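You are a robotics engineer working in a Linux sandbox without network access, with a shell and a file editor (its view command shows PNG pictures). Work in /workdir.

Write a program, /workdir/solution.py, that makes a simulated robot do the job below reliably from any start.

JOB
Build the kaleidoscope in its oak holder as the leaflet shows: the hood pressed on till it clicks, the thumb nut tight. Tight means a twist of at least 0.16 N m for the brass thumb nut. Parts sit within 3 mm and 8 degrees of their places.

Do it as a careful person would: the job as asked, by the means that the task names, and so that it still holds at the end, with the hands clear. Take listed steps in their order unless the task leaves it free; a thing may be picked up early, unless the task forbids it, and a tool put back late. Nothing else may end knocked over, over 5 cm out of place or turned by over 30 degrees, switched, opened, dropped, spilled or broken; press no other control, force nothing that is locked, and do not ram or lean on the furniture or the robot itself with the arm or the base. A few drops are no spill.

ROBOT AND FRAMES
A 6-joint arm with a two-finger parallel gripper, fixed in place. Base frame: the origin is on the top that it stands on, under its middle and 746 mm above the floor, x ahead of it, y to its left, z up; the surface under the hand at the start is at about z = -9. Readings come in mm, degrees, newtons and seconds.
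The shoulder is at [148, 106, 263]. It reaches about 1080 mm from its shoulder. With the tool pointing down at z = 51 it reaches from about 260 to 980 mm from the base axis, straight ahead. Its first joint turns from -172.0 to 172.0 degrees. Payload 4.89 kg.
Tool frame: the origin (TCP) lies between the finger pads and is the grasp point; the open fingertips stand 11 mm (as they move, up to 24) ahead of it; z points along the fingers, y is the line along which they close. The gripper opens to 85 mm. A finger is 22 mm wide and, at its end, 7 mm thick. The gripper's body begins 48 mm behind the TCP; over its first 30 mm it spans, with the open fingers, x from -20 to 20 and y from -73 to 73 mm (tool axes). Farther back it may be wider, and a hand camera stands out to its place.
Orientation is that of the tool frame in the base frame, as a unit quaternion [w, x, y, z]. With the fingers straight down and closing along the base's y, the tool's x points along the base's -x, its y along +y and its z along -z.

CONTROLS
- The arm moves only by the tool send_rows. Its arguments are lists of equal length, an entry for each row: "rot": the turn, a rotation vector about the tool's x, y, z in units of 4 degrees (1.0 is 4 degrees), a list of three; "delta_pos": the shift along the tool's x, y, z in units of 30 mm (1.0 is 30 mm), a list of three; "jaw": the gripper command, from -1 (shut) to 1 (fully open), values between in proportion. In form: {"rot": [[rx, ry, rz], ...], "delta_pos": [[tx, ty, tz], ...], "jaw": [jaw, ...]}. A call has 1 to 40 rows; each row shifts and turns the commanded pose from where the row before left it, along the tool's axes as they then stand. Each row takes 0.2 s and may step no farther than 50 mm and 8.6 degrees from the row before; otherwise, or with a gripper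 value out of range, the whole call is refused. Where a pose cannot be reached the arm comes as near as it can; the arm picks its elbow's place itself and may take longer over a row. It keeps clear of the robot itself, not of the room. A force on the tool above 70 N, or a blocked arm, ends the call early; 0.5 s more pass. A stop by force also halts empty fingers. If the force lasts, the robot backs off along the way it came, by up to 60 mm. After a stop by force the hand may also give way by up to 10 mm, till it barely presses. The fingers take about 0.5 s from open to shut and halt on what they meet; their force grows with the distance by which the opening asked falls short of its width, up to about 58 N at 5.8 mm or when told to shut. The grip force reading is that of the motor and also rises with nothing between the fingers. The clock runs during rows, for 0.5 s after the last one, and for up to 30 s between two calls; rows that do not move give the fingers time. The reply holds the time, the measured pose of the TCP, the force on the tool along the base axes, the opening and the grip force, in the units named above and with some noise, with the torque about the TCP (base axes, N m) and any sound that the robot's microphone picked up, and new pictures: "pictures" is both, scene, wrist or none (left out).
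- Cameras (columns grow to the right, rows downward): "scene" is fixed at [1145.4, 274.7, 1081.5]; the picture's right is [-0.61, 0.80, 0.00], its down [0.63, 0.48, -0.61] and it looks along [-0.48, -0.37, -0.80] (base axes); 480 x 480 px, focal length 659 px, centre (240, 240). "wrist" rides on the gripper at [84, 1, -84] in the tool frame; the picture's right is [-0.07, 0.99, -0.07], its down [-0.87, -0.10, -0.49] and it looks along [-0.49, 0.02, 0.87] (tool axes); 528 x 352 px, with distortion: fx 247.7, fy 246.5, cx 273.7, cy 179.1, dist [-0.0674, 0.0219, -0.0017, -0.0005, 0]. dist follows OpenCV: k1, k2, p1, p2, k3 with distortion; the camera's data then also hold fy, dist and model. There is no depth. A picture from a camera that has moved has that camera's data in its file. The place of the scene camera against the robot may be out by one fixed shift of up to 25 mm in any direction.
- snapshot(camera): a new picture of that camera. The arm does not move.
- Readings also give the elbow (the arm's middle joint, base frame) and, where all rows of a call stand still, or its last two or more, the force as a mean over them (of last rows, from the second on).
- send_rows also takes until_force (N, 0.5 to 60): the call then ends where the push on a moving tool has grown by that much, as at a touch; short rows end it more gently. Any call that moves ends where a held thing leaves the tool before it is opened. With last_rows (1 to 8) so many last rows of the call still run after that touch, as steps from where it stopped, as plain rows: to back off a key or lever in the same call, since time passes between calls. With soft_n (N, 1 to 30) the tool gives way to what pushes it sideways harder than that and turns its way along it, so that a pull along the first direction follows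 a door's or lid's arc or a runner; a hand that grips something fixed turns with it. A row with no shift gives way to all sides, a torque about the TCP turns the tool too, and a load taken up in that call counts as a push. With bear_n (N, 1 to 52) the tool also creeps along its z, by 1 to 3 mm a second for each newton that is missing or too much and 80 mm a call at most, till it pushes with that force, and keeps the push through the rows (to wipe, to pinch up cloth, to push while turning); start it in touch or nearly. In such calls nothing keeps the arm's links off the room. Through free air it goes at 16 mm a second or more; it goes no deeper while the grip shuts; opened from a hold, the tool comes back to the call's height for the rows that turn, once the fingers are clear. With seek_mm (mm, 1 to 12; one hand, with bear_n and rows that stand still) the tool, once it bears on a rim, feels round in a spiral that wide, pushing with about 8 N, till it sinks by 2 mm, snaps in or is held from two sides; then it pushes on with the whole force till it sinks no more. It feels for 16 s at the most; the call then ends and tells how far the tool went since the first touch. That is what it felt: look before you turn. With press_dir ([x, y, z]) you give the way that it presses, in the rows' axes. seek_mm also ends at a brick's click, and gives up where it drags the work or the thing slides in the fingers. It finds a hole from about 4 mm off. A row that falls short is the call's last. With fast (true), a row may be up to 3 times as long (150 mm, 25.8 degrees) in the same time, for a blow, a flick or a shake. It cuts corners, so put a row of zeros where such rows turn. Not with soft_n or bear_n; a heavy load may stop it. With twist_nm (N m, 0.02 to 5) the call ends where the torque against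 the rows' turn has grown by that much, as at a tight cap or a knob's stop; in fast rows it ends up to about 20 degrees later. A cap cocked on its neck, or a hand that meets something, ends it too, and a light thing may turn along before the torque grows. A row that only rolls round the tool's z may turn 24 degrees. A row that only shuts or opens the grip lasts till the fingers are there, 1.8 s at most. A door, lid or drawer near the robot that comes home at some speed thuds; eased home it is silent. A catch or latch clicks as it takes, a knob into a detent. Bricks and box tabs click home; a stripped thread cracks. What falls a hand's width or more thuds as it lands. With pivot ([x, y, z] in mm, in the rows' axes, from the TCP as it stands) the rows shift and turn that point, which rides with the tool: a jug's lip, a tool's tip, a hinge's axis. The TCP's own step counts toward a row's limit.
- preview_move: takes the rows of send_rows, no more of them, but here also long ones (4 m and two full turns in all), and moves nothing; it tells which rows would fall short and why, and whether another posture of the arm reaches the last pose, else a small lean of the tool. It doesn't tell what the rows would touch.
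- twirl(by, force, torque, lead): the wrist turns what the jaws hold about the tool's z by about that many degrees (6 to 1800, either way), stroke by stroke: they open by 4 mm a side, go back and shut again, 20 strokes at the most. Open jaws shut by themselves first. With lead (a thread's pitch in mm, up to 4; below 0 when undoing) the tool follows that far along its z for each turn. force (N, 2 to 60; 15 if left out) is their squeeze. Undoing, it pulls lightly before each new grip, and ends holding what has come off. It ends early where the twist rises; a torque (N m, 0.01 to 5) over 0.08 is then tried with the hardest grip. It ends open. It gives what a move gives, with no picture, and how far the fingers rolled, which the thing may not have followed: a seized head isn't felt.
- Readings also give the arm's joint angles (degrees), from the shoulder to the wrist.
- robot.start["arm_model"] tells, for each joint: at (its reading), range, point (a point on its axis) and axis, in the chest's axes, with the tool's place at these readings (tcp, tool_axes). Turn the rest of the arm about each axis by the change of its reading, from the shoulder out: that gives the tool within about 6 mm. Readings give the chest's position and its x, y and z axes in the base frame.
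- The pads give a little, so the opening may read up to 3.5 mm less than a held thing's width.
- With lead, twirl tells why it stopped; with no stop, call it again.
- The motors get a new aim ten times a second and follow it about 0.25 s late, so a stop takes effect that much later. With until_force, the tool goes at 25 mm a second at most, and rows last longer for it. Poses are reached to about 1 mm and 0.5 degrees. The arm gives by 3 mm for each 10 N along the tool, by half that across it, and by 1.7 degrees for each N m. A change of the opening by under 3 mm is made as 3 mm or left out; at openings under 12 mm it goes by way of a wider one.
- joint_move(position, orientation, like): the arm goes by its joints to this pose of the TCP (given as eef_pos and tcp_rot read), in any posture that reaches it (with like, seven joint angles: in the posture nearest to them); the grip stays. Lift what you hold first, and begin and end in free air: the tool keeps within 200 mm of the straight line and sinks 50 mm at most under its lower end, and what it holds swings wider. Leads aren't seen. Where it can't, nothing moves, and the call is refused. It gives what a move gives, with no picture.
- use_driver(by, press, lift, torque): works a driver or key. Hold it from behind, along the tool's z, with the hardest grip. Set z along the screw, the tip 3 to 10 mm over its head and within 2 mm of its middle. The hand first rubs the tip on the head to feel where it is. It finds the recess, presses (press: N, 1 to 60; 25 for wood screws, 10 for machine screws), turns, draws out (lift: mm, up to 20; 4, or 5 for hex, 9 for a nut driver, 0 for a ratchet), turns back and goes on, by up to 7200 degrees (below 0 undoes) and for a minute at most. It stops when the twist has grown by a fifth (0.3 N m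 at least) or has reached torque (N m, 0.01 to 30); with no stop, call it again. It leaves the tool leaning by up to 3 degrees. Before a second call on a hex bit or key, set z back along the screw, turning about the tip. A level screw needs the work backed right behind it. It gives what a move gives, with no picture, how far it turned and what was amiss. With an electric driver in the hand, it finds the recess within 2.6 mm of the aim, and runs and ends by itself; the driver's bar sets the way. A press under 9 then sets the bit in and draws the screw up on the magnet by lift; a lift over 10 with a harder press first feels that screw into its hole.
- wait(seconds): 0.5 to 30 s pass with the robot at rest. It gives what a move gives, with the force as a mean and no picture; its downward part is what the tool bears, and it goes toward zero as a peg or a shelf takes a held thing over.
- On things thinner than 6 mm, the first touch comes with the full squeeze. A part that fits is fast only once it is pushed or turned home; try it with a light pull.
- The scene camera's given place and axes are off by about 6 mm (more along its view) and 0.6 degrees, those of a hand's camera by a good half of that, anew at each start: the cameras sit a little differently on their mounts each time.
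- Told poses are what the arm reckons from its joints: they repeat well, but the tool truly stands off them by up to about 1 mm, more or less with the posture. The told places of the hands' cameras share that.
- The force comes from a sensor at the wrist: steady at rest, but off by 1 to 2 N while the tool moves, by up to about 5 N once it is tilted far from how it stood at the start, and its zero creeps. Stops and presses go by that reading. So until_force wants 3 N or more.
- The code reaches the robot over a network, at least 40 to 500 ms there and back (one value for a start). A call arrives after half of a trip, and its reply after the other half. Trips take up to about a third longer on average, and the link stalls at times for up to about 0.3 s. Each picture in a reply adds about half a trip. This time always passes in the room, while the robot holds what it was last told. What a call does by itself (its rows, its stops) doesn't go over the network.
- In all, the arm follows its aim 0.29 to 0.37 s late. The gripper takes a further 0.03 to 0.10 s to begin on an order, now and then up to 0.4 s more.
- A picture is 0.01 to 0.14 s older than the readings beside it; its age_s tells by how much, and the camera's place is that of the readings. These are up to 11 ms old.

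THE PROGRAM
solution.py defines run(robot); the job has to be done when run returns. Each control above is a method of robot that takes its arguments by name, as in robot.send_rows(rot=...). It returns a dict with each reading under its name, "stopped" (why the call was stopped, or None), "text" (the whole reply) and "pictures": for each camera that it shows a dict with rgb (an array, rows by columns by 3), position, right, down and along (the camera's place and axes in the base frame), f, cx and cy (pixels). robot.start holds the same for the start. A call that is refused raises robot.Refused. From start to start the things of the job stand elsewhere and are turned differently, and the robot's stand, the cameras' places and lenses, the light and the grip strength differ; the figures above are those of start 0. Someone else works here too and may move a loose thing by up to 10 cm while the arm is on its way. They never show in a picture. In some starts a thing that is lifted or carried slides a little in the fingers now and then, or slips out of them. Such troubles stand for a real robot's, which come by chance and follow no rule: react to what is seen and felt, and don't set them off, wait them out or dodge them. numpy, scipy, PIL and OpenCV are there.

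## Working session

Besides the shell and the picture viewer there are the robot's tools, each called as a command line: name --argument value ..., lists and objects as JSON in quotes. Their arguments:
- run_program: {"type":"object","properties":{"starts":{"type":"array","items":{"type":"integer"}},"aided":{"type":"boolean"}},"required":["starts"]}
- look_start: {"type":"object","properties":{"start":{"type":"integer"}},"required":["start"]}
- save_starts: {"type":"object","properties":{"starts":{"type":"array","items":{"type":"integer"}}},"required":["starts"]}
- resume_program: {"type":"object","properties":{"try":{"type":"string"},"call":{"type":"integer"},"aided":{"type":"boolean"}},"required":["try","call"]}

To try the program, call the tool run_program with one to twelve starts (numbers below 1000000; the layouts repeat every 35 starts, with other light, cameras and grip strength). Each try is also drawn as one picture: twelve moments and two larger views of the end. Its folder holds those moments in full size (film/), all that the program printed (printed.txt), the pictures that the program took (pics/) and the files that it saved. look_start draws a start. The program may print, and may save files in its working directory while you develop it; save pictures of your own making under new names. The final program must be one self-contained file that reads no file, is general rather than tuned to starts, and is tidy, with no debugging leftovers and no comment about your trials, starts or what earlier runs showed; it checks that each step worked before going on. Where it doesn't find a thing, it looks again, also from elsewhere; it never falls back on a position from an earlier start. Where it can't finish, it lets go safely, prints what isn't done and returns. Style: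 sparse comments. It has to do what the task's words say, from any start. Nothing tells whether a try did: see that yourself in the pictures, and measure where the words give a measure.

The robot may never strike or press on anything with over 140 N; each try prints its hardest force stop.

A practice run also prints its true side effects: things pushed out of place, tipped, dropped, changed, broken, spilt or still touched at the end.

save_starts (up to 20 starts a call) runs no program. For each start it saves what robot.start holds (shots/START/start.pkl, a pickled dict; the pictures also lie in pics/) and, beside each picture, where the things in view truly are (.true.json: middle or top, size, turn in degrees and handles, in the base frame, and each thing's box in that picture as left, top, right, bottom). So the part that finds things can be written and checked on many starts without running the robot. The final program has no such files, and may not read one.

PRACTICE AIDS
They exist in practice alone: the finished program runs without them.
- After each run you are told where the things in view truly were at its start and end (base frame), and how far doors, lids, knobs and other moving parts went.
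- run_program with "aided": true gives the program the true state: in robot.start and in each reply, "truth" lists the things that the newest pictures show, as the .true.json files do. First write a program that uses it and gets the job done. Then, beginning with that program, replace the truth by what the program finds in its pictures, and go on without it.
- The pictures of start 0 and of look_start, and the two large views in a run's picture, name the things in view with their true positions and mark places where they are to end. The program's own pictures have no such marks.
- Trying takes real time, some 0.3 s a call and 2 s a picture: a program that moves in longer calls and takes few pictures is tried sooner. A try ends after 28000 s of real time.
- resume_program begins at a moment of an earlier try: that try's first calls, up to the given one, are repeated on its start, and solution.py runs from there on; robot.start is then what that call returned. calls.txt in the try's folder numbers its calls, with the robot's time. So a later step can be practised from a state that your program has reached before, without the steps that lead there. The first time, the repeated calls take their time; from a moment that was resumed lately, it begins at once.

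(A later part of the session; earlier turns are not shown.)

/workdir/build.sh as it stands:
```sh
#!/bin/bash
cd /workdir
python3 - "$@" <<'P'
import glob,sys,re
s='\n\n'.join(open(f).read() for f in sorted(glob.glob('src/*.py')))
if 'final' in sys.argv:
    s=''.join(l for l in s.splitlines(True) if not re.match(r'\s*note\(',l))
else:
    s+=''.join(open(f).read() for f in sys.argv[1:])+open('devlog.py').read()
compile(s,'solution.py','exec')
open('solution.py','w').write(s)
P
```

```bash
cd /workdir && cat src/65_holds.py src/70_job.py
```

```text
# ---------------------------------------------------------------- ways to hold a part

@dataclass
class Hold:
    pose: Pose
    width: float
    cost: float
    swing: float = None  # change of pitch with which the part is set down again; None if it can be fitted as it is


def gripped_outline(held):
    return held.world(flat(0, held.blocks[0].outline))


def centred(body, pose):
    """The pose with the part midway between the pads, and the part's width there."""
    across = gripped_outline(body.seen_from(pose))[:, 1]
    return pose.shifted((across.max() + across.min()) / 2 * pose.axes[:, 1]), np.ptp(across)


def upright_pitch(held):
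    """The hand's pitch at which the held part stands upright."""
    return bearing(-held.axes[[2, 0], 2])


def face_side(held):
    """Which finger, 1 or -1 along the tool's y, lies on a face of a three-sided part."""
    return np.sign(np.cos(np.radians(3 * bearing(held.axes[1]))))


def headings(part, body):
    """Headings in which the pads meet the part squarely, each with a cost for what is amiss."""
    lying = abs(body.axes[2, 2]) < 0.7
    for heading in (bearing(body.axes[:, 2]) + np.array([0, 180]) if lying
                    else body.yaw + 90 + np.arange(0, 360, 60 if part.angular else 15)):
        yield heading, 4 * abs(body.axes[:, 2] @ level(heading + 90))


def standing_holds(part, body):
    """Holds in which the pads reach the part's bite down its sides."""
    up = body.axes[:, 2]
    for (heading, askew), pitch in itertools.product(headings(part, body),
                                                     (0, 10, -10, 18, -18, 26, -26, 34, -34, -43, -52, -60)):
        pose, width = centred(body, Pose(body.world([0, 0, -part.bite]), heading, pitch))
        x, _, z = pose.axes.T
        slant = upright_pitch(body.seen_from(pose))
        edge = np.clip(slant / 4, -6, 6)
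        pose = pose.shifted((11 - abs(edge)) * abs(x @ up) * up - edge * x - tip_depth(width - 2) * z)
        ready = pitch == 0 and up[2] > np.cos(np.radians(2))
        yield Hold(pose, width, askew + 0.5 * (not ready) + 0.01 * abs(slant), None if ready else slant - pitch)


def pad_place(held, pitches, width, skim):
    """Where the pads' front edge holds most of the part and clears the table in both pitches; and how much."""
    x, z = np.mgrid[-40:41, -25:26].reshape(2, -1) * 1.0
    outline = gripped_outline(held)
    contact = outline[outline[:, 1] > outline[:, 1].max() - 0.8].mean(0)
    line = contact - np.arange(0.5, -held.blocks[0].z0 * held.scale[2])[:, None] * held.axes[:, 2]
    inside = np.minimum(11 - np.abs(line[:, :1] - x), z - line[:, 2:])
    hold = ramp(inside, -3 * skim, 3 - 3 * skim).sum(0)
    palm = hand_balls(width)
    palm = palm[palm[:, 2] < -50] - [0, 0, tip_depth(width), 0, 0]
    for pitch, gap in zip(pitches, (-0.5 if skim else 1.5, 1.0)):
        up = Pose(UP, 0, pitch).axes[2]
        lowest = min(-11 * abs(up[0]) - gap, np.min(palm[:, :3] @ up - palm[:, 3] - 0.7 * palm[:, 4]))
        hold *= x * up[0] + z * up[2] + lowest > (held.corners @ up).min()
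    k = np.argmax(hold - 0.05 * np.hypot(x, z - 6))
    return np.array([x[k], 0, z[k]]), hold[k]


def righting_holds(part, body):
    """Holds on a fallen part that allow it a quarter turn toward upright."""
    lying = abs(body.axes[2, 2]) < 0.7
    skim = lying and part.angular
    for (heading, askew), pitch in itertools.product(headings(part, body),
                                                     [0] if skim else (36, 28, 20, 0, -20, -36, -54, -60)):
        pose, width = centred(body, Pose(body.middle, heading, pitch))
        held = body.seen_from(pose)
        for goal, short in itertools.product(([0, 180] if part.reversible else [0]) if lying else [90, -90],
                                             np.unique([0, part.steady / 2, part.steady]) if lying else [0]):
            swing = wrap(upright_pitch(held) + goal - pitch)
            swing -= np.sign(swing) * short
            if -95 < pitch + swing < 40:
                place, length = pad_place(held, (pitch, pitch + swing), width, skim)
                if length > 2:
                    yield Hold(pose.shifted(pose.axes @ (place - tip_depth(width - 2) * UP)), width,
                               askew + 0.08 * max(8 - length, 0) + 0.2 * short / (part.steady + 1), swing)
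# ---------------------------------------------------------------- picking up and setting down

HOVER = 32.0


class Handler(Bench):
    def __init__(self, robot):
        super().__init__(robot)
        self.first_sight = self.rest_pitch = None
        self.failed = []

    def easiest(self, options):
        middle = self.linkage.swing(self.tip)
        return middle + min(wrap(np.array(options) - middle), key=abs)

    @property
    def axle_heading(self):
        return self.easiest(self.barrel.yaw + np.array([0, 180]))

    def barrel_heading(self, face):
        return self.easiest(self.barrel.yaw - 90 * face + np.array([120, -120]))

    def best_hold(self, holds, spare):
        """The hold with the most room round it and on the way to it, less its cost."""
        rated = []
        for hold in holds:
            pose, hand = self.linkage.unwound(hold.pose), hand_balls(min(hold.width + spare, 85))
            room = self.room.clearance([pose.shifted(z * UP) for z in (0, 10, 20, HOVER)], hand)
            tried = sum(abs(wrap(pose.heading - f.heading)) < 40 and apart(pose.place, f.place) < 20 for f in self.failed)
            at_hand = abs(pose.heading - self.arm.pose.heading) + abs(pose.pitch - self.arm.pose.pitch) < 6
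            cost = (hold.cost + 0.5 * tried + 0.001 * abs(pose.heading - self.linkage.swing(pose.place))
                    - 0.25 * (at_hand and np.linalg.norm(pose.place - self.arm.place) < 90))
            if room > 0:
                rated.append((room, cost, hand, replace(hold, pose=pose)))
        score, choice = -np.inf, None
        for room, cost, hand, hold in sorted(rated, key=lambda r: r[1] - r[0])[:25]:
            if room - cost > score + 0.1:
                room = min(room, self.room.way_up(hold.pose.shifted(HOVER * UP), hand, self.cruise + 30)[0])
                if room > 0 and room - cost > score:
                    score, choice = room - cost, hold
        note("pose", round(score, 2), choice and (choice.pose.place.round(), round(choice.pose.heading), round(choice.pose.pitch), choice.swing, round(choice.cost, 2)))
        if choice is None:
            raise Trouble("there is no room for the hand")
        return choice

    def choose_hold(self, part, body):
        hold = self.best_hold((standing_holds if body.axes[2, 2] > 0.7 else righting_holds)(part, body), 20)
        if part.angular and hold.swing is None:
            # Off centre, so that the knuckles will pass the axle.
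            away = level(self.barrel_heading(face_side(body.seen_from(hold.pose)))) @ self.barrel.axes[:, 0]
            hold.pose = hold.pose.shifted(2.5 * np.sign(away) * hold.pose.axes[:, 0])
        return hold

    def examine(self, part, body, hold):
        """Hovers over the hold, and tells how the part truly lies."""
        arm = self.arm
        arm.grip(hold.width + 20)
        hover = hold.pose.at_height(max(hold.pose.place[2], body.corners[:, 2].max() + 6) + HOVER)
        self.travel(hover)
        views = [arm.look()]
        for ahead in (60, 40, -50):
            beside = hover.shifted(ahead * level(hover.heading) + 10 * UP)
            if self.room.clearance(along([hover, beside], 15), self.hand()) > 0.9:
                arm.go(beside, gently=True)
                views.append(arm.look())
                arm.go(hover, gently=True)
                break
        rivals = [b for b in self.candidates(part, views, body.middle, 40, part.tilts)
                  if b.axes[:, 2] @ body.axes[:, 2] < 0.9 and not (part.reversible and b.axes[:, 2] @ body.axes[:, 2] < -0.9)]
        seen = best([self.refine(body, views, self.overview), *rivals])
        note("close", len(views), seen.middle - body.middle, seen.axes[:, 2], round(max([0] + [b.match for b in rivals]), 2), round(seen.match, 2))
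        if seen.match < 0.45:
            self.decoys.append((part, body))
            raise Trouble(f"the {part.name} is not there")
        return seen

    def pick(self, part, body):
        """Lifts the part; tells whether it is held so that it can be fitted."""
        arm = self.arm
        self.forget(part)
        hold = self.choose_hold(part, body)
        for _ in range(3):
            body = self.examine(part, body, hold)
            hold = self.choose_hold(part, body)
            if apart(hold.pose.place, arm.place) < 10 and np.linalg.norm(arm.row(arm, hold.pose)[:3]) < 8:
                break
        else:
            raise Trouble(f"it is not clear how the {part.name} lies")
        self.failed.append(hold.pose)
        if abs(body.axes[2, 2]) < 0.7 and part.angular:
            self.skim(hold)
        else:
            arm.settle(hold.pose)
            last = fit(body, [arm.look()], [3, 3, 0, 0, 0, 0, 0, 0])
            note("last", last.place - body.place, round(last.match, 2), arm.place - hold.pose.place)
            if last.match < 0.35 or apart(last.place, body.place) > 3:
                raise Trouble(f"the {part.name} is no longer there")
        arm.load = body.seen_from(hold.pose.at_height(arm.place[2]))
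        self.rest_pitch = None if hold.swing is None else hold.pose.pitch + hold.swing
        arm.grip(hold.width - 4.3)
        self.check_hold(part)
        self.first_sight = arm.load, self.sight_in_hand(arm.load)
        self.lift()
        self.check_hold(part)
        self.failed.pop()
        return hold.swing is None

    def skim(self, hold):
        """Sets the fingertips on the table, close beside a part that is widest at its bottom."""
        self.arm.settle(hold.pose.shifted(8 * UP))
        self.arm.grip(hold.width + 5)
        self.arm.sink(16, force=3)

    def lift(self):
        """Goes straight up, and off the barrel if the part is on it."""
        held = self.arm.held
        threaded = min(apart(held.place, self.tip), apart(held.place, self.barrel.place)) < 10
        self.arm.go(self.arm.pose.shifted(max(HOVER, threaded * (self.tip[2] + 10 - held.foot)) * UP), gently=True)

    def check_hold(self, part):
        if not self.arm.holding:
            raise Trouble(f"the {part.name} is not in the hand")

    def sight_in_hand(self, guess):
        arm = self.arm
        view = arm.look()
        freedoms = np.zeros((4, 8))
        freedoms[:3, :3], freedoms[3, 3:6] = arm.axes.T * [[2], [0.4], [2]], 2 * arm.axes[:, 1]
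        seen = fit(guess.carried_by(arm), [view], freedoms).seen_from(arm)
        if seen.match < 0.75 or np.linalg.norm(seen.place - guess.place) > 1.5:
            for x, z, tilt in itertools.product((-8, -4, 0, 4, 8), (0, 4, 8), (-9, 0, 9)):
                moved = guess.changed(np.array([x, 0, z, 0, tilt, 0, 0, 0]))
                other = fit(moved.carried_by(arm), [view], freedoms).seen_from(arm)
                seen = best([seen, other.doubted(0.03 + 0.005 * abs(tilt))])
            seen = fit(seen.carried_by(arm), [view], freedoms, (3, 2)).seen_from(arm)
        note("in hand", seen.place - guess.place, Rotation.from_matrix(seen.axes @ guess.axes.T).as_rotvec(degrees=True)[1].round(2), round(seen.match, 2))
        return seen

    def follow_slide(self, part):
        """Corrects the held part's pose by what has changed since it was gripped."""
        self.check_hold(part)
        gripped, first = self.first_sight
        now = self.sight_in_hand(first)
        slid = gripped.seen_from(first).carried_by(now)
        foot = [0, 0, -part.height]
        if min(first.match, now.match) > 0.55 and np.linalg.norm(slid.world(foot) - self.arm.load.world(foot)) > 1.0:
            note("SLID", slid.place - self.arm.load.place)
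            self.arm.load = slid

    def release(self):
        self.arm.load = None
        self.arm.grip(self.arm.opening + 16)

    def free_spots(self):
        """Open places between things that are known to be on the table, the best first."""
        known = 0.88 * self.on_table + 0.12 * self.on_table.mean(0)
        spots = np.vstack([np.linspace(a, b, 12) for a, b in itertools.combinations(known, 2)])
        spots = thinned(spots, 20.0) + self.room.table * UP
        room = np.minimum(self.room.tree.query(spots + 15 * UP)[0], 110)
        awkward = np.maximum(np.abs(apart(spots, self.linkage.shoulder) - 600) - 200, 0)
        cramped = [max(150 - apart(spot, self.tip), 0) + 80 * (1 - self.room.clearance(
            [Pose(spot + 25 * UP, self.linkage.swing(spot))], hand_balls(40))) for spot in spots]
        costs = (awkward + cramped - room + 4 * np.maximum(60 - room, 0) + 0.03 * apart(spots, self.arm.place)) / 100
        for _ in range(6):
            k = np.argmin(costs)
            yield spots[k], costs[k]
            costs[apart(spots, spots[k]) < 50] += 9

    def set_down(self, part):
        arm = self.arm
        self.follow_slide(part)
        pitch = upright_pitch(arm.load) if self.rest_pitch is None else self.rest_pitch
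        holds = []
        for (spot, cost), heading in itertools.product(self.free_spots(), range(0, 360, 20)):
            body = arm.load.carried_by(Pose(spot, heading, pitch))
            holds.append(Hold(Pose(2 * spot - [*body.middle[:2], body.foot], heading, pitch), arm.opening, cost))
        pose = self.best_hold(holds, 16).pose
        self.failed.append(pose)
        self.travel(pose.shifted(HOVER * UP))
        self.follow_slide(part)
        if self.rest_pitch is None or not part.steady:
            pose = replace(pose, pitch=pitch + wrap(upright_pitch(arm.load) - pitch, 180))
        arm.settle(pose.shifted((self.room.table + 4 - arm.load.carried_by(pose).foot) * UP))
        if not arm.sink(16, force=3):
            raise Trouble(f"nothing bears the {part.name} here")
        note("set down", arm.held.foot - self.room.table)
        self.last_seen[part] = arm.held.middle
        self.release()
        self.failed.pop()
        arm.go(arm.pose.shifted(HOVER * unit(0.3 * UP - arm.axes[:, 2])), gently=True)

    def let_go(self, part):
        """Gets the hand empty and up in the clear."""
        arm = self.arm
        for patience in range(5, -2, -1):
            try:
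                if arm.load is not None and arm.holding and patience > 0:
                    if arm.place[2] < self.cruise:
                        self.lift()
                    self.set_down(part)
                elif arm.load is not None:
                    self.last_seen[part] = arm.place
                    arm.down = -UP @ arm.axes
                    arm.sink(arm.holding * (arm.held.foot - self.room.table + 5), force=3)
                    self.release()
                arm.go(*self.room.way_up(arm.pose, self.hand(), self.cruise)[1], gently=True)
                return
            except Trouble as trouble:
                print(f"While letting go of the {part.name}: {trouble}.")
                note("TROUBLE in let_go", trouble, arm.place)
```

```bash
cd /workdir && cat src/80_build.py
```

```text
# ---------------------------------------------------------------- building

TIGHT = 0.22
SEATED = 2.6


class Builder(Handler):
    def tipped(self, body, by):
        """The body as it stands when the barrel leans so that the axle's tip shifts by this much."""
        foot = self.barrel.world([0, 0, -RIM_HEIGHT])
        lean = turn(np.degrees(np.cross(UP, by)) / (self.tip[2] - foot[2]))
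        return replace(body, place=foot + lean @ (body.place - foot), axes=lean @ body.axes)

    def sight(self, body, views, slack=2.0):
        """Fits something on the barrel, which has play in its holder and leans under the wheels' weight."""
        return best(fit(self.tipped(body, out * self.barrel.axes[:, 0]), views, [3, 3, slack, 0, 0, 0, 0, 0],
                        others=[self.barrel] * (body.blocks is not AXLE_END)).doubted(0.004 * abs(out)) for out in (0, -6.5, -3, 3, 6.5))

    def lean_to(self, on_axle):
        z = self.barrel.local(on_axle)[2]
        miss = on_axle - self.barrel.world([AXLE_X, 0, z])
        self.barrel = self.tipped(self.barrel, miss * (AXLE_TOP + RIM_HEIGHT) / (z + RIM_HEIGHT))

    @property
    def axle_end(self):
        return replace(self.barrel, blocks=AXLE_END, place=self.tip)

    def follow_lean(self, views):
        seen = (self.sight(self.seated(self.built[-1]), views) if SLEEVE in self.built
                else self.sight(self.axle_end, views, 0.1))
        note("", (before := self.tip) is None or "")
        if seen.match > 0.3:
            self.lean_to(seen.place)
        end = fit(self.axle_end, views, [1, 1, 0, 0, 0, 0, 0, 0], (2.5, 2))
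        note("lean", (self.tip - before)[:2], round(seen.match * 100), (end.place - self.tip)[:2], round(end.match, 2))
        if end.match > 0.45:
            self.lean_to((self.tip + end.place) / 2)

    def look_down(self, heading, height):
        """Pictures from right over the axle, past whatever is in the hand."""
        views = []
        for side in (35, -35):
            pose = Pose(self.tip, heading).at_height(height)
            self.travel(pose.shifted(pose.axes @ [-58, side, 0]))
            views.append(self.arm.look())
        return views

    def putting(self, top, heading):
        """The pose that holds the part upright with its top at this place."""
        pose = Pose(top, heading, upright_pitch(self.arm.load))
        return self.linkage.unwound(pose.shifted(-pose.axes @ self.arm.load.place))

    def feed(self, part):
        """Lowers the part onto its seat, feeling for the way in if it meets an edge."""
        arm, tall = self.arm, self.barrel.scale[2]
        heading = self.barrel_heading(face_side(arm.load)) if part.angular else self.axle_heading
        arm.heard = ""
        for n in range(15):
            if n % 3 == 0:
                if not part.angular:
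                    self.follow_lean(self.look_down(heading, self.cruise + 22))
                mouth = self.barrel.world([0, 0, PRISM.seat * (part is HOOD)]) if part.angular else self.tip
                seat, entry = self.seated(part).place, mouth + part.height * tall * UP
                self.travel(self.putting(entry + 11 * UP, heading))
                self.follow_slide(part)
            aside = (0.9 if part.angular else 0.4) * np.sqrt(n) * level(137.5 * n)
            pose = self.putting(entry + 3 * UP + aside, heading)
            if abs(pose.pitch) > 8 or abs(arm.load.place[0]) > 7:
                raise Trouble(f"the {part.name} has slid too far")
            arm.settle(pose)
            for _ in range(3):
                arm.sink(arm.held.place[2] - seat[2] + 2)
                note("sunk", part.name, round((arm.held.place[2] - seat[2]) / tall, 1), (arm.held.place - seat)[:2])
                self.check_hold(part)
                if seat[2] + part.short * tall < arm.held.place[2] < entry[2] - 8:
                    arm.bear(6, seek_mm=2)
                    note("seek", round((arm.held.place[2] - seat[2]) / tall, 1), (arm.held.place - seat)[:2])
                if arm.held.place[2] < seat[2] + part.short * tall:
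                    return
                if arm.held.place[2] > entry[2] - 8:
                    break
            note("PECK")
            arm.go(arm.pose.at_height(pose.place[2] + 5))
        raise Trouble(f"the {part.name} does not go on")

    def press_hood(self):
        """Presses with the fingertips on the brass on both sides of the window; tells whether it clicked."""
        arm, hood = self.arm, self.seated(HOOD)
        face = min((1, -1), key=lambda f: abs(self.barrel_heading(f) - arm.pose.heading))
        pose = Pose(hood.place + (tip_depth(32) + 4) * UP, self.barrel_heading(face))
        x, y, _ = pose.axes.T
        pose = pose.shifted(-4.7 * hood.scale[0] * face * y - 2 * np.sign(x @ hood.axes[:, 0]) * x)
        arm.grip(32 * hood.scale[0])
        self.travel(pose.at_height(self.cruise))
        for again in range(3):
            arm.settle(pose)
            arm.sink(8)
            for force in (12, 26, 40, 52):
                arm.bear(force)
                if self.clicked:
                    break
            if again and not self.clicked:
                arm.sink(4, force=10)
            note("pressed", arm.heard, force, arm.place[2] - tip_depth(32) - hood.place[2])
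            arm.rise(28)
            if self.clicked:
                break
        return self.clicked

    @property
    def clicked(self):
        return "snap" in self.arm.heard or "click" in self.arm.heard

    def tighten(self, nut):
        """Gives the nut some turns; tells whether it came tight."""
        arm = self.arm
        pose, width = centred(nut, Pose(nut.place, self.axle_heading))
        pose = pose.shifted((tip_depth(width - 2) - NUT.bite * nut.scale[2]) * UP)
        if arm.load is None:
            arm.grip(width + 16)
            self.travel(pose.shifted(HOVER * UP))
            arm.settle(pose)
        elif np.linalg.norm(pose.place - arm.place) > 1.5 or abs(arm.pose.pitch) > 2:
            note("RECENTRE", pose.place - arm.place)
            self.release()
            arm.settle(pose)
        arm.load = None
        self.last_seen[NUT] = nut.place
        arm.twirl(by=900, force=20, torque=TIGHT, lead=1.0)
        note("twirl", arm.stopped, (arm.place - pose.place).round(1), self.robot.log[-1][2].get("fingers rolled"))
        tight = "torque" in arm.stopped
        arm.grip(width + 16)
        return tight

    def on_barrel(self, part):
        """The part as it is seen on or over its seat, if it is there."""
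        self.arm.grip(85)
        seated, self.overview = self.seated(part), []
        highest = 20 if part.angular else self.tip[2] - seated.foot
        for heading in (self.axle_heading, self.easiest(self.axle_heading + np.array([80, -80]))):
            self.travel(Pose(self.tip, heading).at_height(self.cruise))
            self.overview += [self.arm.look(), *self.look_down(heading, self.cruise)]
            body = best(self.sight(seated.shifted(rise * seated.axes[:, 2]), self.overview)
                        for rise in np.arange(0, highest, 6))
            note("in place", part.name, body.place - seated.place, round(body.match, 2))
            if body.match > 0.55:
                break
        if body.match < 0.45:
            return None
        if not part.angular:
            self.lean_to(body.place)
        return body

    def add(self, part):
        """Puts the part on and fastens it; after any mishap it goes on from what it sees."""
        body, proofs = None, {HOOD: 1, NUT: 2}.get(part, 0)
        self.failed = []
        for _ in range(20):
            note("=====", part.name)
            gap = np.inf if body is None else body.place[2] - self.seated(part).place[2]
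            if proofs <= 0 and gap < SEATED:
                self.built.append(part)
                self.map_barrel()
                return
            try:
                if part is HOOD and gap < 2 * SEATED:
                    proofs -= self.press_hood()
                elif part is NUT and gap < NUT.short:
                    proofs -= self.tighten(body)
                elif self.pick(part, body or self.find(part)):
                    self.feed(part)
                    if part is NUT:
                        self.tighten(self.arm.held)
                    else:
                        self.last_seen[part] = self.arm.place
                        self.release()
                        self.arm.go(self.arm.pose.at_height(self.cruise))
            except Missing:
                raise
            except Trouble as trouble:
                print(f"With the {part.name}: {trouble}.")
                note("TROUBLE", trouble, self.arm.place)
            self.let_go(part)
            body = self.on_barrel(part) if apart(self.arm.place, self.tip) < 90 else None
        raise Trouble(f"the {part.name} could not be fitted")


def run(robot):
    builder = Builder(robot)
    try:
        builder.survey()
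        for part in ORDER:
            builder.add(part)
        print("The kaleidoscope is built.")
    except Trouble as trouble:
        print(f"Stopped: {trouble}. Not done:", ", ".join(p.name for p in ORDER if p not in builder.built))
    with suppress(Trouble):
        builder.arm.go(builder.arm.pose.at_height(LOOKOUT), gently=True)
```

```bash
cd /workdir && cat src/45_room.py src/50_search.py src/60_bench.py
```

```text
# ---------------------------------------------------------------- keeping clear of things

STAND = [Block(rectangle(-150, 150, 170) + [0, -50], 0, 100), Block(circle(78, 60), 100, 330),
         Block(circle(28) + [-80, -180], 100, 800)]


def thinned(points, cell):
    return np.unique(np.round(points / cell), axis=0) * cell


def surface(body, step=4.0):
    points = []
    for block in body.blocks:
        rim = np.vstack([np.linspace(a, b, int(np.linalg.norm(b - a) / step) + 1, endpoint=False)
                         for a, b in zip(block.outline, np.roll(block.outline, -1, 0))])
        points += [flat(z, rim) for z in np.arange(block.z1, block.z0, -step)]
        points += [flat(block.z1, rim + share * (rim.mean(0) - rim)) for share in (0.2, 0.4, 0.6, 0.8)]
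    return body.world(np.vstack(points))


class Room:
    """Points on everything that stands about, and ways for the arm between them."""

    def __init__(self, linkage):
        self.linkage, self.table = linkage, 0.0
        self.home = None  # a place in the middle of the arm's reach
        self.things = {}
        self.put("stand", surface(Body(STAND, np.ones(3), np.zeros(3), np.eye(3)), 12))

    def put(self, key, points):
        self.things[key] = np.reshape(points, (-1, 3))
        self.tree = cKDTree(np.vstack(list(self.things.values())))

    def put_relief(self, key, tops, known):
        """Adds columns under the tops that belong to no known body; tall things may be wider below."""
        for body in known:
            if len(tops):
                own = surface(body)
                tops = tops[(cKDTree(own[:, :2]).query(tops[:, :2])[0] > 14) | (tops[:, 2] > own[:, 2].max() + 25)]
        tops = thinned(tops, 6.0)
        tall = tops[tops[:, 2] > self.table + 125]
        tops = thinned(np.vstack([tops] + [tall + 12 * level(a) - 15 * UP for a in range(0, 360, 60)]), 6.0)
        columns = np.vstack([tops - drop * UP for drop in range(0, 160, 12)])
        self.put(key, thinned(columns[columns[:, 2] > self.table + 6], 6.0))

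    def clearance(self, poses, hand):
        """The least share of the wanted room that the arm has at these poses; under zero it collides."""
        places, axes = map(np.array, zip(*[(pose.place, pose.axes) for pose in poses]))
        ease, links = self.linkage.balls(places, axes)
        if ease < -1:
            return ease
        hands = np.tile(hand, (len(places), 1))
        hands[:, :3] = (places[:, None] + hand[:, :3] @ axes.transpose(0, 2, 1)).reshape(-1, 3)
        balls = np.vstack([links, hands])
        distance = self.tree.query(balls[:, :3], distance_upper_bound=82)[0]
        gap = np.minimum(distance, balls[:, 2] - self.table + 2) - balls[:, 3]
        return min(np.min(gap / np.where(gap > 0, balls[:, 4], 15)), ease, 1.0)

    def way_up(self, pose, hand, height):
        """The clearest of some ways from the pose up to the height, and its clearance."""
        if pose.place[2] > height - 3:
            return self.clearance([pose], hand), [pose]
        enough = 0.85 * self.clearance([pose], hand)
        best = -np.inf, [pose]
        dodges = [(rise, length * level(angle)) for length in (30, 70, 130, 200) for rise in (50, 0)
                  for angle in range(0, 360, 30)]
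        for rise, aside in [(0, 0)] + dodges:
            risen = pose.at_height(min(pose.place[2] + rise, height))
            way = [pose, risen, risen.shifted(aside), risen.shifted(aside).at_height(height)]
            best = max(best, (self.clearance(along(way, 12), hand), way), key=lambda option: option[0])
            if best[0] >= enough:
                break
        return best

    def route(self, start, goal, hand, height):
        """Poses up from the start and across, then poses down to the goal."""
        options = []
        for extra in (0, 40, 80, 120):
            (a, up), (b, down) = (self.way_up(pose, hand, height + extra) for pose in (start, goal))
            for share in (0, 0.25, 0.6, 1):
                over = [p.shifted(share * (self.home - p.place) * [1, 1, 0]) for p in (up[-1], down[-1])]
                over = [p.at_height(max(up[-1].place[2], down[-1].place[2])) for p in over if share] + down[-1:]
                across = self.clearance(along([up[-1], *over], 15), hand)
                options.append((min(b, across, max(a, 0.01)), up[1:] + over, down[-2::-1]))
                if across >= min(a, b, 0.8) - 0.05 and options[-1][0] > 0:
                    return options[-1][1:]
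        clearance, there, down = max(options, key=lambda option: option[0])
        note("route", clearance, np.round([a, b, across], 2))
        if clearance < -0.1:
            raise Trouble("there is no clear way")
        return there, down
# ---------------------------------------------------------------- searching the pictures

class Grid:
    """A square of level cells round a place."""

    def __init__(self, middle, half, cell):
        self.cell = cell
        steps = np.arange(-half, half + 1, cell)
        self.points = np.stack(np.meshgrid(middle[0] + steps, middle[1] + steps, [0.0]), -1)[:, :, 0]

    def tint(self, views, name, z, doubt=0.5):
        """The share of the views in which each cell, at this height, shows the material."""
        total = count = 0.0
        for view in views:
            pixels = view.project(self.points + z * UP)
            seen = view.sees(pixels)
            total, count = total + sample(view.tint(name), pixels) * seen, count + seen
        return total / (count + doubt)

    def disc(self, values, radius):
        steps = np.arange(-int(radius / self.cell) - 1, int(radius / self.cell) + 2)
        kernel = np.clip(radius / self.cell + 0.5 - np.hypot(*np.meshgrid(steps, steps)), 0, 1)
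        return cv2.filter2D(values, -1, kernel / kernel.sum())

    def spot(self, values, radius, gap):
        """How much the values within the radius stand out from those round about."""
        inner, outer = radius + gap, radius + gap + 8
        around = (self.disc(values, outer) * outer ** 2 - self.disc(values, inner) * inner ** 2)
        return self.disc(values, radius) - 0.8 * around / (outer ** 2 - inner ** 2)

    def peaks(self, score, least, count, spacing):
        tops = (score >= ndimage.maximum_filter(score, 2 * int(spacing / self.cell) + 1)) & (score > least)
        return self.points[tops][np.argsort(-score[tops])[:count]]


def barrel_places(views, middle, half):
    """Places with a blue column standing on oak, the likeliest first."""
    grid = Grid(middle, half, 5.0)
    blue = np.mean([grid.tint(views, "blue", z) for z in (55, 70, 85, 100, 115)], 0)
    oak = np.mean([grid.tint(views, "oak", z) for z in (0, 10)], 0)
    return grid.peaks(grid.disc(blue, 14) * grid.disc(oak, 45), 0.01, 4, 60)


def fit_barrel(views, near):
    """Tries the barrel's model in all turns and at several heights round a place."""
    grid = Grid(near, 60, 2.0)
    guesses = []
    for z in range(105, 175, 8):
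        blue = grid.tint(views, "blue", z)
        size = (z + 5) / RIM_HEIGHT
        for place in grid.peaks(grid.spot(blue, 20, 6), 0.0, 1, 20):
            outlines = [Body(BARREL[:4], np.array([1, 1, size]), place + z * UP, turn([0, 0, yaw]))
                        for yaw in range(0, 120, 20)]
            guesses.append(max(outlines, key=lambda b: tint_share(views, "blue", b.world(level(
                np.arange(60.0, 360, 120)[:, None]) * np.arange(17, 28, 3.0)[:, None]))))
    tube = max((fit(b, views, [6, 6, 8, 0, 0, 10, 6, 0], (6, 4, 3, 2)) for b in guesses),
               key=lambda b: b.match, default=None)
    if tube is None:
        return None
    tube.scale[2] = (tube.place[2] + 5) / RIM_HEIGHT
    axle = [[AXLE_X, 0, z] for z in range(0, 66, 4)]
    barrel = max((replace(tube, blocks=BARREL, axes=turn([0, 0, tube.yaw + k])) for k in (0, 120, 240)),
                 key=lambda b: tint_share(views, "brass", b.world(axle)))
    return fit(barrel, views, [3, 3, 3, 0, 0, 3, 3, 4], (4, 3, 2))


def tint_share(views, name, points):
    pixels = [view.project(points) for view in views]
    values = np.concatenate([sample(v.tint(name), p)[v.sees(p)] for v, p in zip(views, pixels)])
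    return values.mean() if len(values) else 0.0


def lies(part, tilt, scale, floor):
    """The part's model resting on the floor with this tilt, its colour over the origin, in every turn."""
    if tilt == 90:
        yaws = range(0, 360, 15) if part.angular else range(0, 180 if part.reversible else 360, 30)
    else:
        yaws = range(0, 120, 20) if part.angular else [0]
    bodies = [Body(part.blocks, scale, np.zeros(3), turn([0, 0, yaw]) @ turn([0, tilt, 0])) for yaw in yaws]
    return [b.shifted(np.r_[-part.marks(b).mean(0)[:2], floor - b.foot]) for b in bodies]


def sightings(part, tilt, views, middle, half, scale, floor, others):
    """Fits of the part's model, wherever its colour shows round a place."""
    grid = Grid(middle, half, 2.0)
    guesses = lies(part, tilt, scale, floor)
    marks = part.marks(guesses[0])
    radius, outer = (np.linalg.norm(points[:, :2], axis=1).max() for points in (marks, guesses[0].corners))
    tint = grid.tint(views, part.tint, marks[:, 2].mean())
    for place in grid.peaks(grid.spot(tint, radius, min(outer - radius + 3, 20)), 0.1, 12, 14):
        near = [v for v in views if v.sees(v.project(place + marks[:1]))[0]]
        if near:
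            shares = [tint_share(near, part.tint, part.marks(g) + place) for g in guesses]
            spread = [5, 5, 1, 0, 0, 10 * (len(guesses) > 1), 0, 0]
            fits = [fit(g.shifted(place), near, spread, (5,), others)
                    for g, share in zip(guesses, shares) if share >= 0.6 * max(shares)]
            yield best(fit(b, near, spread, (4, 3, 2), others) for b in sorted(fits, key=lambda b: -b.match)[:3])


def relief(views, middle, half, table):
    """Points above the table on which the views agree, found by sweeping a level plane upward."""
    grid = Grid(middle, half, 2.0)
    size = grid.points.shape[:2]
    coarse = cv2.resize(grid.points, (66, 66), interpolation=cv2.INTER_LINEAR)
    details = []
    for view in views:
        grey = np.log(view.image.mean(2) + 12)
        detail = cv2.GaussianBlur(grey, (0, 0), 1.0) - cv2.GaussianBlur(grey, (0, 0), 3.0)
        detail /= np.sqrt(cv2.GaussianBlur(detail ** 2, (0, 0), 3.0) + 0.012 ** 2)
        clear = cv2.erode(view.clear, np.ones((9, 9), np.uint8)).astype(np.float32)
        details.append(np.dstack([detail * clear, clear]))
    best, height = np.zeros(size), np.zeros(size)
    for z in table + np.arange(0, 330, 3.0):
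        total, power, count = np.zeros((3, *size), np.float32)
        for view, detail in zip(views, details):
            if view.place[2] > z + 70:
                pixels = cv2.resize(view.project(coarse + z * UP).astype(np.float32), size)
                seen, clear = cv2.split(cv2.remap(detail, pixels, None, cv2.INTER_LINEAR))
                total, power, count = total + seen, power + seen * seen, count + clear
        score = cv2.blur((total * total - power) / (count * np.maximum(count - 1, 0) + 6), (7, 7))
        height[score > best] = z
        best = np.maximum(best, score)
    points = (grid.points + height[..., None] * UP)[(best > 0.3) & (height > table + 8)]
    if len(points):
        points = points[cKDTree(points).query_ball_point(points, 12, return_length=True) >= 25]
    return points
# ---------------------------------------------------------------- moving about and looking round

LOOKOUT = 340.0


class Bench:
    """What is known of the workplace."""

    def __init__(self, robot):
        self.robot, self.arm = robot, Arm(robot)
        self.linkage = Linkage(robot.start)
        self.room = Room(self.linkage)
        self.cruise = 290.0
        self.barrel = self.holder = None
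        self.loose, self.last_seen = {}, {}
        self.built, self.overview, self.decoys, self.on_table = [], [], [], []

    @property
    def tip(self):
        return self.barrel.world([AXLE_X, 0, AXLE_TOP])

    def seated(self, part):
        """The part's model at its place in the kaleidoscope."""
        return replace(self.barrel, blocks=part.blocks, place=self.barrel.world([AXLE_X * (not part.angular), 0, part.seat]))

    @property
    def fixed(self):
        return [self.barrel, self.holder, *map(self.seated, self.built)]

    @property
    def bodies(self):
        return [*self.fixed, *self.loose.values()]

    def hand(self):
        balls = hand_balls(self.arm.opening)
        if self.arm.load is None:
            return balls
        points = thinned(surface(self.arm.load), 8.0)
        return np.vstack([balls, np.column_stack([points, np.tile([0, 6], (len(points), 1))])])

    def travel(self, goal):
        arm, goal = self.arm, self.linkage.unwound(goal)
        hanging = 0 if arm.load is None else arm.place[2] - arm.held.foot - 24
        there, down = self.room.route(arm.pose, goal, self.hand(), self.cruise + max(hanging, 0))
        arm.go(*there, gently=self.room.clearance(along([arm.pose, *there], 20), self.hand()) < 0.4)
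        if down:
            arm.go(*down, gently=True)

    def view(self, target, heading, back, side=0.0, height=LOOKOUT):
        """A picture of the target, with the camera as near to the wanted side of it as the arm allows."""
        wanted = target - back * level(heading) + side * level(heading + 90)
        for share in np.linspace(0, 1, 25):
            eye = wanted + share * (self.room.home - wanted)
            middle = self.linkage.swing(eye)
            facing = middle + np.clip(wrap(heading - middle), -150, 150)
            pitch = np.clip(bearing([height + 95 - target[2], (target - eye) @ level(facing)]) - 17, -35, 30)
            pose = Pose(eye, facing, pitch)
            pose = pose.shifted(-pose.axes @ self.arm.eye).at_height(height)
            if self.room.clearance([pose, pose.shifted(15 * UP)], self.hand()) > 0.8:
                break
        with suppress(Trouble):
            self.travel(pose)
        return self.arm.look()

    def circle_round(self, target, height, way=1):
        middle = self.linkage.swing(target)
        rise = height + 95 - target[2]
        return [self.view(target, middle + way * angle, rise * np.tan(np.radians(slant)), height=height)
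                for angle, slant in zip(range(-135, 136, 45), (17, 30, 17, -5, 36, 8, 17))]

    def ring(self, radius, count):
        middle = self.linkage.swing(self.barrel.place)
        centre = self.barrel.place * [1, 1, 0]
        return [self.view(centre + radius * level(heading), heading, radius * 0.45)
                for heading in middle + 180 - (np.arange(count) + 0.5) * 360 / count]

    def calibrate(self, views):
        calibrate(views, self.arm.mount)
        for view in views:
            mask_hand(view, *view.hand, 1.0)

    def find_barrel(self):
        views = []
        for _ in range(2):
            scene = View(self.robot.snapshot(camera="scene")["pictures"]["scene"], Mount())
            middle = scene.on_plane([scene.centre], 0)[0]
            for place in [*barrel_places([scene], middle, 500)[:2], middle]:
                self.room.home = self.linkage.shoulder + 560 * level(bearing(place - self.linkage.shoulder))
                above = self.circle_round(place + 150 * UP, self.cruise)
                views += above
                self.calibrate(views)
                for near in barrel_places(above, place, 250):
                    barrel = fit_barrel(above, near)
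                    note("barrel", barrel and (barrel.place, barrel.scale, barrel.match))
                    if barrel and barrel.match > 0.5:
                        self.set_barrel(barrel, above)
                        return views
        raise Trouble("the barrel was not found")

    def set_barrel(self, barrel, views):
        self.barrel = fit(barrel, views, [3, 3, 3, 0, 0, 3, 3, 4])
        note("fine", self.barrel.place, self.barrel.scale, self.barrel.yaw, self.barrel.match)
        self.holder = replace(self.barrel, blocks=HOLDER)
        self.cruise = max(self.tip[2], 185) + 42
        self.room.table = self.holder.foot
        self.map_barrel()

    def map_barrel(self):
        self.room.put("barrel", np.vstack([surface(body) for body in self.fixed]))

    def survey(self):
        self.arm.grip(85)
        views = self.find_barrel()
        views += self.ring(240, 8)
        close = self.circle_round((self.barrel.place + self.tip) / 2, self.cruise)
        views += close
        self.calibrate(views)
        self.set_barrel(self.barrel, close)
        for part in ORDER:
            self.spot(part, views, self.barrel.place, 480)
        self.on_table = np.vstack([self.barrel.place + 200 * level(np.arange(0.0, 360, 60)),
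                                   *(body.place for body in self.loose.values())]) * [1, 1, 0]
        if len(self.loose) > 2:
            note("table", self.room.table, np.array([body.foot for body in self.loose.values()]))
            self.room.table = np.median([body.foot for body in self.loose.values()])
        self.room.put_relief("all round", relief(views, self.barrel.place, 520, self.room.table), self.bodies)

    def forget(self, part):
        self.loose.pop(part, None)
        self.room.put(part, [])

    def remember(self, part, body):
        self.loose[part], self.last_seen[part] = body, body.middle
        self.room.put(part, surface(body))

    def candidates(self, part, views, middle, half, tilts):
        """Sightings on the table, and on top of what is built."""
        floors = [(middle, half, self.room.table)]
        if self.built and apart(middle, self.tip) < half + 50:
            below = self.seated(self.built[-1])
            floors.append((below.place, 56, self.built[-1].marks(below)[:, 2].mean()))
        for (near, reach, floor), tilt in itertools.product(floors, tilts):
            for body in sightings(part, tilt, views, near, reach, self.barrel.scale, floor, self.fixed):
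                if tint_share(views, part.tint, part.marks(body)) > 0.25:
                    yield body

    def doubt(self, part, body):
        """Sightings count for less on other things, and where a closer look showed nothing."""
        crowded = any(apart(body.middle, b.middle) < apart(b.corners, b.middle).max() for b in self.bodies)
        return 0.1 * crowded + 0.2 * sum(
            other is part and apart(body.middle, decoy.middle) < 12 and abs(body.middle[2] - decoy.middle[2]) < 3
            for other, decoy in self.decoys)

    def spot(self, part, views, middle, half):
        self.forget(part)
        found = []
        for tilts in (part.tilts[:1], part.tilts[1:]):
            if not found or best(found).match < 0.75:
                found += [b.doubted(self.doubt(part, b)) for b in self.candidates(part, views, middle, half, tilts)]
        body = best(found)
        note("spot", part.name, body and (body.middle, round(body.match, 2), body.axes[:, 2]))
        if body is None or body.match < (0.4 if apart(body.middle, middle) < 5 else 0.48):
            return None
        self.remember(part, body)
        return body

    def refine(self, body, near, far=()):
        """The best fit to near views: resting as it is, else raised or leaning on something."""
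        options = [fit(body, near, [3, 3, 0.3, 0, 0, 3, 0, 0], others=self.bodies)]
        for lean, doubt in ((0, 0.08), (7, 0.14)):
            free = fit(body, [*near, *far], [4, 4, 6, lean, lean, 3, 0, 0], (8, 6, 4, 2.5, 2), self.fixed)
            if free.foot > self.room.table - 2.5:
                options.append(fit(free, near, [2, 2, 0.5, 0, 0, 2, 0, 0], (3, 2), self.fixed).doubted(doubt))
        return best(options)

    def look_closer(self, part):
        """Looks at where the part was last seen, and maps what stands round it."""
        for _ in range(3):
            near = self.last_seen[part] * [1, 1, 0]
            middle = self.linkage.swing(near)
            self.overview = [self.view(near + 50 * UP, middle + angle, 15, side)
                             for angle, side in zip((-60, -60, 0, 0, 60, 60), (75, -75, -75, 75, 75, -75))]
            body = self.spot(part, self.overview, near, 260)
            if body is None:
                return None
            if apart(body.middle, near) < 50:
                self.room.put_relief("near by", relief(self.overview, near, 260, self.room.table), self.bodies)
                return body
        return None

    def find(self, part):
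        self.arm.grip(85)
        body = self.look_closer(part) if part in self.last_seen else None
        views = []
        for radius, count in ((200, 8), (430, 12)):
            if body is None:
                views += self.ring(radius, count) + self.circle_round(self.barrel.place, LOOKOUT)
                if self.spot(part, views, self.barrel.place, radius + 250):
                    body = self.look_closer(part)
        if body is None:
            raise Missing(f"the {part.name} was not found")
        return body
```

```bash
cd /workdir && cat devlog.py ev.sh seg.sh exp5.py; ./build.sh; ls runs | tail -20
```

```text
class Logged:
    def __init__(s, robot):
        s._r=robot; s.start=robot.start; s.Refused=robot.Refused; s.log=[('start',{},robot.start)]; s.f=open('trace.txt','w'); s.n=0
    def __getattr__(s, name):
        def call(**kw):
            r=getattr(s._r,name)(**kw); s.log.append((name,kw,r)); s.n+=1
            o={k:v for k,v in kw.items() if k not in('rot','delta_pos','jaw')}
            x={k:v for k,v in r.items() if k not in ('stopped','text','pictures','truth','time_s','eef_pos','tcp_rot','ft_force','wrist_torque','opening','grasp_force','joint angles','elbow','chest position','chest axes') and not k.startswith(('joints allow','stop','mean f'))}
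            print(s.n,name[:6],len(kw.get('jaw',[])),o or '',r.get('time_s'),r.get('eef_pos'),'F',r.get('ft_force'),'T',r.get('wrist_torque'),'o',r.get('opening'),r.get('grasp_force'),(r.get('stopped') or '')[:70],x or '',file=s.f,flush=True)
            return r
        return call
    def note(s,*a):
        print('#',*a,file=s.f,flush=True)
_run=run
def run(robot):
    import pickle,builtins
    np.set_printoptions(precision=2,suppress=True,linewidth=170)
    L=Logged(robot); globals()['note']=L.note
    if robot.start.get('time_s',1)>0 or 'arm_model' not in robot.start:
        L.start={**robot.wait(seconds=0.5),'pictures':robot.snapshot(camera='wrist')['pictures'],'arm_model':{'at': [-56.64, -7.12, 0.0, 116.97, 109.83, 90.0, -56.65], 'range': [[-170.0, 170.0], [-95.0, 112.0], [0.0, 0.0], [2.0, 164.0], [-66.0, 273.0], [-170.0, 170.0], [-175.0, 175.0]], 'point': [[60.0, 0.0, 0.0], [175.3, 75.9, 0.0], [175.3, 75.9, 0.0], [36.9, 47.8, 421.8], [239.6, -260.1, 288.6], [345.7, -190.3, 288.6], [400.7, -273.8, 188.6]], 'axis': [[0.0, 0.0, 1.0], [0.8353, 0.5498, 0.0], [0.0, 0.0, 0.0], [0.8353, 0.5498, 0.0], [-0.8353, -0.5498, 0.0], [-0.5498, 0.8353, 0.0004], [-0.0001, 0.0003, -1.0]], 'slides': [False, False, False, False, False, False, False], 'tcp': [400.6, -273.7, 46.5], 'tool_axes': [[-1.0, -0.0001, 0.0001], [-0.0001, 1.0, 0.0003], [-0.0001, 0.0003, -1.0]]}}; L.log[0]=('start',{},L.start)
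    try: _run(L)
    finally: pickle.dump(L.log,open('log.pkl','wb'))
#!/bin/bash
# ev.sh RUN [pattern]: notable events per start
for d in runs/$1_start*; do echo "--- $d"; awk -v pat="${2:-TROUBLE|FELL|SEEK|MISSING|SLID|twirl}" '/^# =====/{p=$3} /^#/ && $0~pat {sub(/^# /,""); sub(/stopped in row [0-9]+: /,""); sub(/; the commanded pose is now the measured one/,""); print n,p,substr($0,1,130)} /^[0-9]/{n=$1}' $d/trace.txt; done
f () 
{ 
    awk -v a=$2 -v b=$3 '/^[0-9]/{n=$1} n>=a&&n<=b' runs/$1/trace.txt | grep -v snapsh | sed -e "s/'press_dir': \[[^]]*\]//" -e 's/the force on the tool changed by as much as was ask/touch/' -e "s/send_r //" -e "s/'until_force': //" | cut -c1-${4:-190};
    echo
}
f "$@"

def run(robot):
    self=Builder(robot); self.survey(); arm=self.arm
    self.on_table=np.array([[690,-340,0],[740,-330,0.]])
    self.pick(RED_WHEEL,self.find(RED_WHEEL)); self.let_go(RED_WHEEL)
    for mode,under in (('touch',4.3),('touch',8),('bear',4.3),('bear',8),('bear',30)):
        body=self.find(PRISM); self.forget(PRISM); hold=self.choose_hold(PRISM,body); body=self.examine(PRISM,body,hold); hold=self.choose_hold(PRISM,body)
        note('TEST',mode,under,hold.width,self.room.table); self.skim(hold)
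        if mode=='bear': arm.bear(6)
        arm.grip(hold.width-under); arm.look()
        for k in (2,3,10): arm.rise(k)
        arm.look(); arm.sink(20,3); arm.grip(56); arm.rise(40)
009_start3
009_start30
009_start5
010_start10
010_start11
010_start4
010_start6
010_start7
010_start8
011_start37
011_start56
012_start37
012_start38
012_start48
012_start56
012_start62
012_start65
013_start11
014_start11
015_start11
```

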